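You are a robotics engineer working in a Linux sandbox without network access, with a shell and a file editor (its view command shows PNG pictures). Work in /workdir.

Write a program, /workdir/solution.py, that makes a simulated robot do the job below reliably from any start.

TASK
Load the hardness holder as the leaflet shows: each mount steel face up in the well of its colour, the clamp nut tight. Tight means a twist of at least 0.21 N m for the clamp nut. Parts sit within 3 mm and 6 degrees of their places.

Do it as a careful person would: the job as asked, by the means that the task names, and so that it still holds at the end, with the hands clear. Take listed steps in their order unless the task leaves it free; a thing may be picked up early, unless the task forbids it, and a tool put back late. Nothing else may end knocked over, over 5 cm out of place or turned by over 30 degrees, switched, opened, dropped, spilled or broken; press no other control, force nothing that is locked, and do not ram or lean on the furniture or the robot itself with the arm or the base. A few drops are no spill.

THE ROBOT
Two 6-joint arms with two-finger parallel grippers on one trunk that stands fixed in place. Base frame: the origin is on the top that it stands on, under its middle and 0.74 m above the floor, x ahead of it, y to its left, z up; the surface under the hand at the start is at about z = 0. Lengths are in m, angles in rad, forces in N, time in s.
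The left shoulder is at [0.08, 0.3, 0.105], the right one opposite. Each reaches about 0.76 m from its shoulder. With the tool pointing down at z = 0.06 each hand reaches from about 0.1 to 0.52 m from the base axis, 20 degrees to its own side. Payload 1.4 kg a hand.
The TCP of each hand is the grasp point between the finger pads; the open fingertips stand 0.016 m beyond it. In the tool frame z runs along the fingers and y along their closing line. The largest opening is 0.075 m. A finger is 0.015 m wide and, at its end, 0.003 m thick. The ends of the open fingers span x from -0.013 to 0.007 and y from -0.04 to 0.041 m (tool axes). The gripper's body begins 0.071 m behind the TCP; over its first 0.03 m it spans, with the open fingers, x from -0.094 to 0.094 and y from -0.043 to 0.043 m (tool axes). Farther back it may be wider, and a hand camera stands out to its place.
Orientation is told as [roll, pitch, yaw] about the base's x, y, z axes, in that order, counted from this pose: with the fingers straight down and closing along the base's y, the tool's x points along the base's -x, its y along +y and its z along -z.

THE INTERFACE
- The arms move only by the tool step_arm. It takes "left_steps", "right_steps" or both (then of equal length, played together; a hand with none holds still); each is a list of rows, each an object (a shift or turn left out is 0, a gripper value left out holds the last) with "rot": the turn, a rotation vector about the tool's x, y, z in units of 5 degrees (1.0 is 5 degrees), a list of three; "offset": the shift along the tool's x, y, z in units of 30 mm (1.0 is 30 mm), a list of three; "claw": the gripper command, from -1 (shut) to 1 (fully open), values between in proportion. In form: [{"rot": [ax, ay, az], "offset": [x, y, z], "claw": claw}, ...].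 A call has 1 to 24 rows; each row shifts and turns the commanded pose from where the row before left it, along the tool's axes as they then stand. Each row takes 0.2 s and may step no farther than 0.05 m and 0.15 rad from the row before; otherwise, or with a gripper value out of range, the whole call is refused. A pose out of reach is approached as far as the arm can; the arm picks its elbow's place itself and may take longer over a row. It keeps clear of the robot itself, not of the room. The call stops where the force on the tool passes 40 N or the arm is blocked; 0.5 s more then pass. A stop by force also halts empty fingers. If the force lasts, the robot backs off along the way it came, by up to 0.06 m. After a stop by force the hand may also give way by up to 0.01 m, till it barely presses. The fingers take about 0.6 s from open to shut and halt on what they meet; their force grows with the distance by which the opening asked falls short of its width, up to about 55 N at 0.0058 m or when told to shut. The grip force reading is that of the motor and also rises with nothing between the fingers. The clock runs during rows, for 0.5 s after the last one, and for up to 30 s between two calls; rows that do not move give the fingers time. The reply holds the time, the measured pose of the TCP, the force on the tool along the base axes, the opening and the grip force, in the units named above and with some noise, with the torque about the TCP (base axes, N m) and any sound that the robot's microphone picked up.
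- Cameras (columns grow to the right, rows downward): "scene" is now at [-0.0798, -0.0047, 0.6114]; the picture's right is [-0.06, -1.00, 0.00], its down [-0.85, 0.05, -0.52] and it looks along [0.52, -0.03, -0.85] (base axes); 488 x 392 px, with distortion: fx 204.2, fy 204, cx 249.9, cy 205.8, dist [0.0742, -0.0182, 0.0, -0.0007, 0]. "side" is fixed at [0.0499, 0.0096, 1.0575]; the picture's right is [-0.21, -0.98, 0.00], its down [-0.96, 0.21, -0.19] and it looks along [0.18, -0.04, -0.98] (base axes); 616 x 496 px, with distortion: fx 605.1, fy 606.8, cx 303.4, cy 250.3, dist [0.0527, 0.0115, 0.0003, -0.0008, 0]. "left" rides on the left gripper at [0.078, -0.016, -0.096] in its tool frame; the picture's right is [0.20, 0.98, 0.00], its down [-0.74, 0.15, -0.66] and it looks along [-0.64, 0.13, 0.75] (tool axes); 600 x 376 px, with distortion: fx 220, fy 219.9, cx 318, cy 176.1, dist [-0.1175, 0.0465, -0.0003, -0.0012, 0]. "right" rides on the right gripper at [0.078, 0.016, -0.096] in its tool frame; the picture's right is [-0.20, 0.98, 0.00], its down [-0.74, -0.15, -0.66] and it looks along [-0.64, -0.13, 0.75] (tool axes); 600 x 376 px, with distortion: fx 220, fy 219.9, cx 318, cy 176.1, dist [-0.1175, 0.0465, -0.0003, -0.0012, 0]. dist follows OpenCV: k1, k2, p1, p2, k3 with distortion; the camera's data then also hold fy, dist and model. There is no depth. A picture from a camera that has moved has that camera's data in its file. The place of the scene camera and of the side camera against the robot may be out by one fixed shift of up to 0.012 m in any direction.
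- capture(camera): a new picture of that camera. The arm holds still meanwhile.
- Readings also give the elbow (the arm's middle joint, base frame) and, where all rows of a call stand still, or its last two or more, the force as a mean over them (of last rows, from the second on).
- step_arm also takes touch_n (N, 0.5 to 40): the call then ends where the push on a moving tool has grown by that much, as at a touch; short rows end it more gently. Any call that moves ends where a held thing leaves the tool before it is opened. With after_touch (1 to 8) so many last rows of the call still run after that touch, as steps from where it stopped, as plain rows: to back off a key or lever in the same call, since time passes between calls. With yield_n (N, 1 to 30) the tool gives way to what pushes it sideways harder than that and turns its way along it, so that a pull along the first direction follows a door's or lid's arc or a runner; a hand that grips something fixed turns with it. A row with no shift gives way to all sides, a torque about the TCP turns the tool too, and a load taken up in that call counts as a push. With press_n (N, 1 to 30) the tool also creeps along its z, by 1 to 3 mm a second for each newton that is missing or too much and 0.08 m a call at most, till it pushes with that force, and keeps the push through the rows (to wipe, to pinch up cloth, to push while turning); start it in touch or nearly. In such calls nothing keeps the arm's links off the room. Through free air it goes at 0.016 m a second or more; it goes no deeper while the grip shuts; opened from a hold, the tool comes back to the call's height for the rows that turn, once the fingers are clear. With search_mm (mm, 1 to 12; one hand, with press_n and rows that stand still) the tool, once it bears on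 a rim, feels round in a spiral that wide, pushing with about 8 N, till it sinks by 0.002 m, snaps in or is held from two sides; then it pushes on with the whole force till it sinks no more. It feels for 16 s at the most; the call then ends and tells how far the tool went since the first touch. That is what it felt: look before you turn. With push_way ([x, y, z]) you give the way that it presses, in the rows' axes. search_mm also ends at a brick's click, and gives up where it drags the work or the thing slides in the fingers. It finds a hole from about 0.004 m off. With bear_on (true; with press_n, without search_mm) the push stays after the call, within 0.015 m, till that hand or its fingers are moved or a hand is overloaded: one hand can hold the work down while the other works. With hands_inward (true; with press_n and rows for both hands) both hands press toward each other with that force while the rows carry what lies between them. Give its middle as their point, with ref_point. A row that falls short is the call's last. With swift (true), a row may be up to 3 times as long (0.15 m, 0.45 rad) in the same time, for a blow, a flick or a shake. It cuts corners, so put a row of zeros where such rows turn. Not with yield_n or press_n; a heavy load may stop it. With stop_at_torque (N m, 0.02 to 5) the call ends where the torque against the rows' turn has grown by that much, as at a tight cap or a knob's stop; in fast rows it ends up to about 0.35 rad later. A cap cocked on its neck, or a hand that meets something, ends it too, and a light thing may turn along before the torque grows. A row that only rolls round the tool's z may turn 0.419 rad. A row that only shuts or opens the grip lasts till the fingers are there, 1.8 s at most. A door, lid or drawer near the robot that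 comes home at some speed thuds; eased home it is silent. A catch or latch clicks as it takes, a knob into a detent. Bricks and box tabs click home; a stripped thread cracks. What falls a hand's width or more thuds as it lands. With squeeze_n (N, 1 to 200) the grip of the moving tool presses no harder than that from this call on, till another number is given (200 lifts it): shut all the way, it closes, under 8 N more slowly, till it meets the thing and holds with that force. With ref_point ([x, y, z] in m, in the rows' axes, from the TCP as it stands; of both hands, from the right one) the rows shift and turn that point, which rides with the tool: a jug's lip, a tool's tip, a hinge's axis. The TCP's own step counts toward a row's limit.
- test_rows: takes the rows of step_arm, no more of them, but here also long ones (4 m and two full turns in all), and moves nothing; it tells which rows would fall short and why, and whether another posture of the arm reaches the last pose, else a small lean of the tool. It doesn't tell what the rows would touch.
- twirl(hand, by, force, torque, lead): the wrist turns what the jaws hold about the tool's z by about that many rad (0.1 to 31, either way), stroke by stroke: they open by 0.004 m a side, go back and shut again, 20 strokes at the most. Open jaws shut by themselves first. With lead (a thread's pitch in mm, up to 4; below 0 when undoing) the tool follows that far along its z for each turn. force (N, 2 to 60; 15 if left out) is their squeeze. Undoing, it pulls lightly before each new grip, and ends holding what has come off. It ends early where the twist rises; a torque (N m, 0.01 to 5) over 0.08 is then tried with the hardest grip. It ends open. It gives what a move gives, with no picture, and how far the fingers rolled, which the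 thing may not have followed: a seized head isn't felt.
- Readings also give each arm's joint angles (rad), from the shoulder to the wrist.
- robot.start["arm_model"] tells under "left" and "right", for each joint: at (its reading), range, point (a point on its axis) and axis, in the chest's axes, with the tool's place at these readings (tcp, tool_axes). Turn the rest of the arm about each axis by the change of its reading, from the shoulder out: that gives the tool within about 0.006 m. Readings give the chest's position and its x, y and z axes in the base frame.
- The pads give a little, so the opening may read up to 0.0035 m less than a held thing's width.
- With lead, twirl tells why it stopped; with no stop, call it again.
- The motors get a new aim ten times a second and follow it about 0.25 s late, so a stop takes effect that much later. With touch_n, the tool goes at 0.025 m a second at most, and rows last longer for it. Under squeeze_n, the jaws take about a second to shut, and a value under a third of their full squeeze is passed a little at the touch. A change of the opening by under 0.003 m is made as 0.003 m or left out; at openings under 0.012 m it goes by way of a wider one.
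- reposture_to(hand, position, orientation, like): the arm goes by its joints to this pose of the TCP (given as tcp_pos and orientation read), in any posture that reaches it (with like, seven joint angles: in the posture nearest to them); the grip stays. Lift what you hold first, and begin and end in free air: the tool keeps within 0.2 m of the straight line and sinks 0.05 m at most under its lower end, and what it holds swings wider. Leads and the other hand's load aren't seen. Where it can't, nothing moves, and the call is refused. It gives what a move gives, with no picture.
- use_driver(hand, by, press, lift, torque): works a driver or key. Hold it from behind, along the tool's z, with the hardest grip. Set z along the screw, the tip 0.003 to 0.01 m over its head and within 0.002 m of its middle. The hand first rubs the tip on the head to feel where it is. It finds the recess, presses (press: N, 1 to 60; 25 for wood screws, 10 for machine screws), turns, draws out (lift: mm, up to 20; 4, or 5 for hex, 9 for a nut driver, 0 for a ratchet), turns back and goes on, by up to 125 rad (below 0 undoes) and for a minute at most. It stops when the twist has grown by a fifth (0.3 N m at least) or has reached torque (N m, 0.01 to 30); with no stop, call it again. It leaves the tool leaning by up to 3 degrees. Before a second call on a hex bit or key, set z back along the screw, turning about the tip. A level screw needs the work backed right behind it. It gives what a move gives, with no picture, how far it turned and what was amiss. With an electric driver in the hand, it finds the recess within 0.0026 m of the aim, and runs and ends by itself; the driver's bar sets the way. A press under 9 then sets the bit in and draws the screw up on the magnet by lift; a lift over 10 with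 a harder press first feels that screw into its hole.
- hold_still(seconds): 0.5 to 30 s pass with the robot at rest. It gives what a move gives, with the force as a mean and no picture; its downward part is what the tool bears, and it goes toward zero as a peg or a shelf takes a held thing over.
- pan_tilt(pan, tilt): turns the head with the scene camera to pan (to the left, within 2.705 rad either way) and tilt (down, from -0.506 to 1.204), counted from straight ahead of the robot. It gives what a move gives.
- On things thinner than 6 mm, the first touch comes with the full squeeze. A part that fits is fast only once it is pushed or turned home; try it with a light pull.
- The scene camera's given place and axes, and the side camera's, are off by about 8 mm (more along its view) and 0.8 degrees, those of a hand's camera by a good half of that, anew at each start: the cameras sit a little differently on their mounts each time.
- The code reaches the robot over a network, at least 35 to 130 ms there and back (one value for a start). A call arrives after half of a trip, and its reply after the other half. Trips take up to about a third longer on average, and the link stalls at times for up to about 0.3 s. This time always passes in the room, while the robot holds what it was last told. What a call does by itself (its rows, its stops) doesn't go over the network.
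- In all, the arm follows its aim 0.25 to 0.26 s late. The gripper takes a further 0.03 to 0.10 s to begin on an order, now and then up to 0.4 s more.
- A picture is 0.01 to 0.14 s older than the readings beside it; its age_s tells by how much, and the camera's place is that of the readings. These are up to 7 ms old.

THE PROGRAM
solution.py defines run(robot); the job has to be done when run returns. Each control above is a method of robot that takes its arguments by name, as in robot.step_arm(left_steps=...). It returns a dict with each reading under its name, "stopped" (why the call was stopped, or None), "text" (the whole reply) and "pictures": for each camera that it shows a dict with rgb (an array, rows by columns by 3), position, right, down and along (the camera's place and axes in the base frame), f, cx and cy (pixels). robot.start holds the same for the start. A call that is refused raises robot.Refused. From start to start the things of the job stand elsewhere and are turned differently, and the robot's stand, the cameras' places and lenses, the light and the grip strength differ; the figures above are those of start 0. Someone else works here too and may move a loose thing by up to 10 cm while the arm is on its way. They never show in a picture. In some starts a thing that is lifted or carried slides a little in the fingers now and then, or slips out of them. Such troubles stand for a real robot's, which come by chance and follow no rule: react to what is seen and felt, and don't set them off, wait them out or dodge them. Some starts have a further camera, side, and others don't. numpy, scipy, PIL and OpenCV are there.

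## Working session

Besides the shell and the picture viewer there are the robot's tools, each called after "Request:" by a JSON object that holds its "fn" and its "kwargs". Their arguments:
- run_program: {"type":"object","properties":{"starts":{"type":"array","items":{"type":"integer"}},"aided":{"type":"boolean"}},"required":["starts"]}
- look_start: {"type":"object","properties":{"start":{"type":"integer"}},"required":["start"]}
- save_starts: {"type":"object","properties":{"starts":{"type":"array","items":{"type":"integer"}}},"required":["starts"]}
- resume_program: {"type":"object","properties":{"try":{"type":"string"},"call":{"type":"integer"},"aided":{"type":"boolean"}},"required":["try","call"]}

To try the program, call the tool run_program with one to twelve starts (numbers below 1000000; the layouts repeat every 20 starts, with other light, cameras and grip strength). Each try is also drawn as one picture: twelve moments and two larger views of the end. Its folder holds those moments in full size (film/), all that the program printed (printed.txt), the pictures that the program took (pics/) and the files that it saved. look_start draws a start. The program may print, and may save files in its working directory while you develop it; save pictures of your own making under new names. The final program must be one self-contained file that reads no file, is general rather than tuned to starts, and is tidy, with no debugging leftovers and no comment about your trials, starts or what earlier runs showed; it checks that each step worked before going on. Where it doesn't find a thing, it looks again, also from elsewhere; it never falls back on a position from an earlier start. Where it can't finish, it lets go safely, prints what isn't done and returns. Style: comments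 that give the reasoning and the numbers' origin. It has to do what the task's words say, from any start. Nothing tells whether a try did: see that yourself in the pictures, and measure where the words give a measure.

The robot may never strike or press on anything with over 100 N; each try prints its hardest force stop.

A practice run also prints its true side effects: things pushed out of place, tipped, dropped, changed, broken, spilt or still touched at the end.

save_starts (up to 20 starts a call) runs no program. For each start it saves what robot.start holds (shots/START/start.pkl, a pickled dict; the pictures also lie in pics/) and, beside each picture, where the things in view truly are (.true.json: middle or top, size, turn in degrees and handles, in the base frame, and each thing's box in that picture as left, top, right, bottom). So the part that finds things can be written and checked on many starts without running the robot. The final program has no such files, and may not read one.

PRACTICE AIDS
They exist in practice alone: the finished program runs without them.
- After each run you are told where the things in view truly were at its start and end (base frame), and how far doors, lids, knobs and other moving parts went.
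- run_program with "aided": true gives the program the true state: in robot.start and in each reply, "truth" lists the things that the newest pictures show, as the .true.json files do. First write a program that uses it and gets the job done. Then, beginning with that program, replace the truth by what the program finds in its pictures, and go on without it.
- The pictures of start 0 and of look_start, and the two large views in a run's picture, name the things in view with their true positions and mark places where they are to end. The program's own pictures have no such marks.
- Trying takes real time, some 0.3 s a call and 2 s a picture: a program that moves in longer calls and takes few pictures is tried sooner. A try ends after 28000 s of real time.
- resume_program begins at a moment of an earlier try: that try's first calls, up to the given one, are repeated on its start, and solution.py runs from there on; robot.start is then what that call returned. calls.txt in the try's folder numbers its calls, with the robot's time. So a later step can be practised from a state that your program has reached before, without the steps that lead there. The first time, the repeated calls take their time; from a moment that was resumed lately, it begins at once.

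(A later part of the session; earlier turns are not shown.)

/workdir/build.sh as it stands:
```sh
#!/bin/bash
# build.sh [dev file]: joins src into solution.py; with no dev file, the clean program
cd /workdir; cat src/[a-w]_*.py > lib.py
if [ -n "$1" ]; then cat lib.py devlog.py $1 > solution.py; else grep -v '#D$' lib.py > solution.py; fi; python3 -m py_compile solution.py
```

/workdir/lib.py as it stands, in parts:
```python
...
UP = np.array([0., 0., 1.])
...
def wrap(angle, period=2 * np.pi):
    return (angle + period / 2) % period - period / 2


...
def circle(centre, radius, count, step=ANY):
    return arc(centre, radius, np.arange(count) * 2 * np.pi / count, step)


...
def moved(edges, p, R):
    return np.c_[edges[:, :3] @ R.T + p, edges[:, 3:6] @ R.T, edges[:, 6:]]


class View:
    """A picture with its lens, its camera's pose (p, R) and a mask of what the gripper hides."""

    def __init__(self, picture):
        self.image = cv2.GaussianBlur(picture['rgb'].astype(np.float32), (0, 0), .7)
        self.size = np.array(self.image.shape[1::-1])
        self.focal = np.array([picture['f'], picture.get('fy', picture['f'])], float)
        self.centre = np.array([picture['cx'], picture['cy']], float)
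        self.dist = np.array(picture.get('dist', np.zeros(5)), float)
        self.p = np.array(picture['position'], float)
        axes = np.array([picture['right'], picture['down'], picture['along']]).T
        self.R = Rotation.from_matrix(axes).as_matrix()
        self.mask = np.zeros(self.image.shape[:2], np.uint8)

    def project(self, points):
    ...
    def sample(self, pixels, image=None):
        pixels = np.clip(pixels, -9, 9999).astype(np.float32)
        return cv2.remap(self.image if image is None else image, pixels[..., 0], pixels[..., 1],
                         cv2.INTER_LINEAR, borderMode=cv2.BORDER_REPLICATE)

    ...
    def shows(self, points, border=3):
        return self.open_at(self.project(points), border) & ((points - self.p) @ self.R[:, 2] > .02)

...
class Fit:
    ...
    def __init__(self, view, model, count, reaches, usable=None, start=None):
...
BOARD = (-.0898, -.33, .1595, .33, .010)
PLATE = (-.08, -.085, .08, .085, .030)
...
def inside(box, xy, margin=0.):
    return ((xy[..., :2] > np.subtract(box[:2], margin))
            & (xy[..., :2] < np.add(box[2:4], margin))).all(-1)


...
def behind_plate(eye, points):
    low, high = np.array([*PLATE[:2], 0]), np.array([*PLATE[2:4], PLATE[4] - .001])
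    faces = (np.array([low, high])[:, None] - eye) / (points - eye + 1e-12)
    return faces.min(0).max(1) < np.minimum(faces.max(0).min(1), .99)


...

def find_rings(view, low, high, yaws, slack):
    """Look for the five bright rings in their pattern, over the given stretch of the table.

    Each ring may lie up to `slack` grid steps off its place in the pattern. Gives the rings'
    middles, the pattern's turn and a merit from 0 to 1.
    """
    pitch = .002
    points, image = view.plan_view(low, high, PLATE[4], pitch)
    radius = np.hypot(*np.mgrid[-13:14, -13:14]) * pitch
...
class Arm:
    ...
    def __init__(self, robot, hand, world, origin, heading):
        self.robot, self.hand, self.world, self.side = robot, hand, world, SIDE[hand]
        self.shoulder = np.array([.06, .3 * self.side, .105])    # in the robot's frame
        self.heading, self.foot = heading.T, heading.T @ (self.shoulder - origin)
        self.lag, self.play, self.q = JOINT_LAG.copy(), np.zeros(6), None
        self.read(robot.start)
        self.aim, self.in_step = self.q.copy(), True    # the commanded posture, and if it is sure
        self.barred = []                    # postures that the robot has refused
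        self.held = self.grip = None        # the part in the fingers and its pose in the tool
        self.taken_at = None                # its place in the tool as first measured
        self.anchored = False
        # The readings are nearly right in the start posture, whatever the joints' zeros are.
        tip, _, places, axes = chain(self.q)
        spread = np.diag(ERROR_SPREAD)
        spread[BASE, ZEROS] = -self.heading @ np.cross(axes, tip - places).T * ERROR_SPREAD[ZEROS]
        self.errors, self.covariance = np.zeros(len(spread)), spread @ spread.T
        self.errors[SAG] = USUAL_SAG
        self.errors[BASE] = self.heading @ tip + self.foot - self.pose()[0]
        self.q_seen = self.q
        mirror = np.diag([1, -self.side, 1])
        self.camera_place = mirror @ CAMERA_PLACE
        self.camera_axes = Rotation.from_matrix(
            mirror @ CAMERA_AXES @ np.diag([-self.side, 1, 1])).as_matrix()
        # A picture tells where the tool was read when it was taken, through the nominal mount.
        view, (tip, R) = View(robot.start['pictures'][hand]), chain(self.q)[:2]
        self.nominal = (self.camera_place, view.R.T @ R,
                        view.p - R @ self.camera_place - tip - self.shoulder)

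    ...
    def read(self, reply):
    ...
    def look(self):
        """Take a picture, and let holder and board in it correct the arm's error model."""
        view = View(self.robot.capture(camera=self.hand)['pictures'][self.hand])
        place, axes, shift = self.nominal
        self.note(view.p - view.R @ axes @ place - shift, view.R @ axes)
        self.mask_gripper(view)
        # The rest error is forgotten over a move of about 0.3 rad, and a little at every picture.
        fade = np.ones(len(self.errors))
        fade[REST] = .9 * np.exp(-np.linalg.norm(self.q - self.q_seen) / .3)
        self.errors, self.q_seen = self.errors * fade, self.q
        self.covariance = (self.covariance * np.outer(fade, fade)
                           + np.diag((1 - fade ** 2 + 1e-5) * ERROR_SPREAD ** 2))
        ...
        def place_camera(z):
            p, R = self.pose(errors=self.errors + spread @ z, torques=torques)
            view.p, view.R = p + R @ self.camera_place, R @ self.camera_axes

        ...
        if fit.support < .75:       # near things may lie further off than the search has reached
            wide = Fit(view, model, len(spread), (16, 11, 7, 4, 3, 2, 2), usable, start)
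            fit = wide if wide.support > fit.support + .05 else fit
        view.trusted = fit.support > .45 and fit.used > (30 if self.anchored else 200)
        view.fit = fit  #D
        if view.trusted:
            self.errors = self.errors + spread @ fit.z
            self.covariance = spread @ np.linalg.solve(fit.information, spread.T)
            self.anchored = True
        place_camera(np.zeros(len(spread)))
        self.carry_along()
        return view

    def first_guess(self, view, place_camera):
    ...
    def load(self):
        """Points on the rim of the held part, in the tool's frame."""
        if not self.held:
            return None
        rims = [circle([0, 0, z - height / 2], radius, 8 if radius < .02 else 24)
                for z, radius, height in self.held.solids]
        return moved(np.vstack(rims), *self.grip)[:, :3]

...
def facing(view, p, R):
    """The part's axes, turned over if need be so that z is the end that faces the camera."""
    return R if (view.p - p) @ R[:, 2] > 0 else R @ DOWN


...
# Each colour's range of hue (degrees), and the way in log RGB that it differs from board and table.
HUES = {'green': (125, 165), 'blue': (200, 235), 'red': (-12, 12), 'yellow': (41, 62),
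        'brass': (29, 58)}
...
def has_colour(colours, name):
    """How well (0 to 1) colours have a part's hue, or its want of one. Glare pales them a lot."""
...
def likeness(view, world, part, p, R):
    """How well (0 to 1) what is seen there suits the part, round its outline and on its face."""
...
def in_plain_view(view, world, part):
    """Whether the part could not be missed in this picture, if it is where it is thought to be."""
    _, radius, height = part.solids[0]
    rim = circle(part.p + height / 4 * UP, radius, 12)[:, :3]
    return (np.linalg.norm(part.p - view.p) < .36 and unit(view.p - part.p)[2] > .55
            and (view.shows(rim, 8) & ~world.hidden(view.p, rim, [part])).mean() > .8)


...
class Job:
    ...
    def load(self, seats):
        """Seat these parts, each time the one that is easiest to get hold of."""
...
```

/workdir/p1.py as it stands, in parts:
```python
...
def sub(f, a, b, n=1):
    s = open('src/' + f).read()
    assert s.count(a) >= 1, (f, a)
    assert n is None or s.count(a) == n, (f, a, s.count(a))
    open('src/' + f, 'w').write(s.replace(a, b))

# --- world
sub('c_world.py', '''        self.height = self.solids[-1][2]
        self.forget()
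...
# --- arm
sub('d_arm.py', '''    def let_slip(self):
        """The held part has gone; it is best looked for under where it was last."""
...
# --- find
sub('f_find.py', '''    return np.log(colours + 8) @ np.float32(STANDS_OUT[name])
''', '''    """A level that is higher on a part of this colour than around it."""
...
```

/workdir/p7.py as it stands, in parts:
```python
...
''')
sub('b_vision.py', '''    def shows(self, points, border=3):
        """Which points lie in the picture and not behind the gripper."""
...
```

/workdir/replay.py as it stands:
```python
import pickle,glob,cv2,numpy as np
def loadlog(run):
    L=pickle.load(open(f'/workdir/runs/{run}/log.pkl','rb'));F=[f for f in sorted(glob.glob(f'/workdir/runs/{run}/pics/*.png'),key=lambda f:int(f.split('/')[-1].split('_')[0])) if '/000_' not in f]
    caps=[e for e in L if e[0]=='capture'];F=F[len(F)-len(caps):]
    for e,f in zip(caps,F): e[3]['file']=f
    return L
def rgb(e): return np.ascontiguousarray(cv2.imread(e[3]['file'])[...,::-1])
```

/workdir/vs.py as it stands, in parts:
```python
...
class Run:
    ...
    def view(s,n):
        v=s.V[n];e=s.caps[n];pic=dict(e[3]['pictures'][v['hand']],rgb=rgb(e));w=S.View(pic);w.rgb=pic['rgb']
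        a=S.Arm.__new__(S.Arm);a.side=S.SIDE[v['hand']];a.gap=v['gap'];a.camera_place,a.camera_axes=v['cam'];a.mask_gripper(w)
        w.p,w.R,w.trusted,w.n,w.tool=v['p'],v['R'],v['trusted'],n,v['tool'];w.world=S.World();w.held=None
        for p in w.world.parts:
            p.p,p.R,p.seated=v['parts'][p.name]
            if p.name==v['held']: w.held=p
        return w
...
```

```bash
cd /workdir && export OMP_NUM_THREADS=1 OPENBLAS_NUM_THREADS=1; cp -r src src_v6; cat > p21.py <<'E'
exec(open('p1.py').read().split('# --- world')[0])
sub('b_vision.py','''    def __init__(self, picture):
        self.image = cv2.GaussianBlur(picture['rgb'].astype(np.float32), (0, 0), .7)
''','''    def __init__(self, picture, gains=1):
        self.image = cv2.GaussianBlur(np.float32(picture['rgb'] * gains), (0, 0), .7)
''')
sub('c_world.py','''def find_rings(''','''def white_balance(view):
    """The gains that make the board grey. Light and camera can shift yellow's hue by 8 degrees."""
    points = np.mgrid[-.08:.151:.015, -.32:.321:.015, 0:1].reshape(3, -1).T + BOARD[4] * UP
    bare = view.shows(points) & ~inside(PLATE, points, .02) & ~behind_plate(view.p, points)
    colours = view.sample(view.project(points)[None])[0][bare] + 1
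    return np.median(colours[:, 1:2] / colours, 0) if bare.any() else np.ones(3)


def find_rings(''')
sub('d_arm.py','''        self.anchored = False
''','''        self.anchored = False               # till its camera has seen the holder
        self.gains = np.ones(3)             # of the camera's colours
''')
sub('d_arm.py','''['pictures'][self.hand])
        place, axes, shift''','''['pictures'][self.hand], self.gains)
        place, axes, shift''')
sub('d_arm.py','''            self.anchored = True
        place_camera(np.zeros(len(spread)))
''','''        place_camera(np.zeros(len(spread)))
        if view.trusted and not self.anchored:
            self.anchored, self.gains = True, white_balance(view)
''')
sub('f_find.py',"'yellow': (41, 62)","'yellow': (39, 62)")
E
python3 p21.py && ./build.sh && python3 t44.py && awk 'length>100' solution.py | wc -l
cat > t56.py <<'E'
import glob,os,sys,pickle,collections
from vs import *
from lib import *
import lib
np.set_printoptions(precision=2,suppress=True,linewidth=200)
T={(r[0],r[1]):r[2] for r in pickle.load(open('/tmp/tints.pkl','rb'))};seen=set();res=collections.defaultdict(list);dg=[]
for d in sorted(glob.glob('runs/0[12][0-9]_start*'),reverse=True):
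    s=d.split('start')[1]
    if s in seen or not os.path.exists(d+'/views.pkl'): continue
    try: R=Run(d[5:])
    except Exception: continue
    if len(R.V)<40 or min(R.V)>20: continue
    seen.add(s)
    for hand in ('left','right'):
        ns=[n for n in sorted(R.V) if R.V[n]['hand']==hand and R.V[n]['trusted']][:14]
        if (s,hand) not in T: continue
        g=white_balance(R.view(ns[0]));dg.append(np.log(g[[0,2]])+T[s,hand]);sc=collections.defaultdict(list)
        for n in ns:
            v=R.view(n);raw=v.image
            for p in v.world.parts:
                if p.p is None or p is v.held or not in_plain_view(v,v.world,p): continue
                v.image=raw;lib.HUES['yellow']=(41,62);a=likeness(v,v.world,p,p.p,p.R)
                v.image=np.float32(raw*g);lib.HUES['yellow']=(39,62);sc[p.kind+' '+p.colour].append((a,likeness(v,v.world,p,p.p,p.R)))
        for k,x in sc.items():
            if len(x)>1: res[k].append(np.median(x,0))
print('gain error of the first look: max',np.abs(dg).max(0))
for k,x in res.items():
    x=np.array(x);print('%-13s n%3d'%(k,len(x)),'mean',x.mean(0),'5%',np.percentile(x,5,axis=0),'min',x.min(0),'worst change %.2f best %.2f'%((x[:,1]-x[:,0]).min(),(x[:,1]-x[:,0]).max()))
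E
python3 t56.py
python3 - <<'E'
import glob,cv2,json,numpy as np,lib as S
g=np.exp([-.107,0,.0625]);out=[]
for n in (35,266,274,345,491,493):
    f='runs/023_start152/pics/%03d_left.png'%n;d=json.load(open(f[:-3]+'json'));d['rgb']=np.ascontiguousarray(cv2.imread(f)[...,::-1]);v=S.View(d,g)
    p=cv2.getRectSubPix(v.image,(70,70),tuple(map(float,v.project(np.array([.264,.339,.016])))));h=cv2.cvtColor(p,cv2.COLOR_RGB2HSV);m=(h[...,1]>.6)&(h[...,2]>120)&(h[...,0]<70)
    out.append('%.0f deg %.2f'%(np.median(h[m][:,0]),S.has_colour(p,'yellow')[m].mean()))
print('152 yellow, balanced:',out)
E
```

```text
attrs never read []
0
gain error of the first look: max [0.01 0.01]
mount green   n 50 mean [0.88 0.88] 5% [0.64 0.64] min [0.59 0.59] worst change -0.08 best 0.09
mount blue    n 51 mean [0.83 0.82] 5% [0.39 0.4 ] min [0. 0.] worst change -0.23 best 0.07
pin brass     n 68 mean [0.91 0.91] 5% [0.49 0.49] min [0.04 0.04] worst change -0.02 best 0.14
mount black   n 47 mean [0.84 0.84] 5% [0.4 0.4] min [0.28 0.28] worst change -0.08 best 0.03
washer brass  n 36 mean [0.92 0.91] 5% [0.51 0.44] min [0.38 0.38] worst change -0.13 best 0.03
mount yellow  n 55 mean [0.84 0.92] 5% [0.56 0.66] min [0.44 0.59] worst change -0.00 best 0.52
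nut black     n 32 mean [0.85 0.85] 5% [0.43 0.44] min [0.39 0.39] worst change -0.09 best 0.13
cover white   n 11 mean [0.95 0.95] 5% [0.81 0.81] min [0.76 0.76] worst change -0.00 best 0.00
mount red     n 39 mean [0.95 0.95] 5% [0.72 0.71] min [0.21 0.21] worst change -0.02 best 0.00
mount white   n 39 mean [0.91 0.91] 5% [0.73 0.74] min [0.59 0.58] worst change -0.01 best 0.01
152 yellow, balanced: ['43 deg 1.00', '43 deg 1.00', '46 deg 1.00', '43 deg 1.00', '43 deg 1.00', '43 deg 1.00']
```

```bash
cd /workdir && export OMP_NUM_THREADS=1 OPENBLAS_NUM_THREADS=1; cat > t57.py <<'E'
import glob,os,sys,pickle,collections
from vs import *
from lib import *
np.set_printoptions(precision=2,suppress=True,linewidth=200)
seen=set();H=collections.defaultdict(list)
for d in sorted(glob.glob('runs/0[12][0-9]_start*'),reverse=True):
    s=d.split('start')[1]
    if s in seen or not os.path.exists(d+'/views.pkl'): continue
    try: R=Run(d[5:])
    except Exception: continue
    if len(R.V)<40 or min(R.V)>20: continue
    seen.add(s)
    for hand in ('left','right'):
        ns=[n for n in sorted(R.V) if R.V[n]['hand']==hand and R.V[n]['trusted']][:14]
        if not ns: continue
        g=white_balance(R.view(ns[0]))
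        for n in ns:
            v=R.view(n);raw=v.image;bal=np.float32(raw*g)
            for p in v.world.parts:
                if p.p is None or p is v.held or p.colour not in HUES or not in_plain_view(v,v.world,p): continue
                v.image=raw;a=likeness(v,v.world,p,p.p,p.R);v.image=bal;b=likeness(v,v.world,p,p.p,p.R)
                R2=facing(v,p.p,p.R);pts=moved(circle([0,0,p.height/2],.85*p.solids[0][1],24),p.p,R2)[:,:3];hs=[np.median(cv2.cvtColor(v.sample(v.project(pts)[None],im),cv2.COLOR_RGB2HSV)[0],0) for im in (raw,bal)]
                if max(a,b)>.6: H[p.colour].append([wrap(hs[0][0],360) if p.colour=='red' else hs[0][0],wrap(hs[1][0],360) if p.colour=='red' else hs[1][0]])
                if b<a-.15: print(s,hand,n,p.name,'%.2f %.2f'%(a,b),g,hs[0],hs[1])
for k,x in H.items(): print(k,HUES[k],len(x),'raw',np.percentile(np.array(x)[:,0],[1,50,99]),'balanced',np.percentile(np.array(x)[:,1],[1,50,99]))
E
python3 t57.py | cut -c1-170 | tail -24
```

```text
134 left 20 first guide pin 0.89 0.74 [0.94 1.   1.05] [ 42.55   0.29 208.62] [ 51.79   0.2  196.24]
129 left 21 washer 1.00 0.73 [0.98 1.   1.  ] [ 52.12   0.33 251.72] [ 55.51   0.32 247.23]
113 left 45 blue mount 0.82 0.59 [1.05 1.   0.95] [219.21   0.25 227.21] [222.72   0.17 216.66]
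110 left 21 second guide pin 0.90 0.74 [0.96 1.   1.01] [ 45.13   0.27 203.78] [ 50.56   0.23 195.74]
107 right 20 second guide pin 1.00 0.84 [0.96 1.   1.  ] [ 42.78   0.28 206.77] [ 50.18   0.25 199.01]
35 left 46 blue mount 0.80 0.64 [1.03 1.   0.97] [219.57   0.23 200.34] [221.81   0.18 194.36]
35 right 10 green mount 0.60 0.43 [1.01 1.   0.97] [138.4    0.21 190.03] [128.33   0.19 190.03]
green (125, 165) 244 raw [125.99 142.85 150.03] balanced [128.58 142.34 146.13]
blue (200, 235) 228 raw [215.16 217.9  222.98] balanced [214.98 217.27 221.99]
brass (29, 58) 561 raw [31.84 37.04 50.84] balanced [34.03 37.66 50.73]
yellow (39, 62) 257 raw [39.5  45.12 58.67] balanced [40.5  45.82 59.23]
red (-12, 12) 200 raw [-1.8   1.78  7.13] balanced [0.81 2.16 7.96]
```

```bash
cd /workdir && ./build.sh && python3 t44.py && awk 'length>100' solution.py | wc -l && md5sum solution.py && cp solution.py clean_v2.py && diff clean_v1.py clean_v2.py | grep -c '^[<>]'
```

```text
attrs never read []
0
98d2dc4be886e3fa0854302c1de286a0  solution.py
22
```

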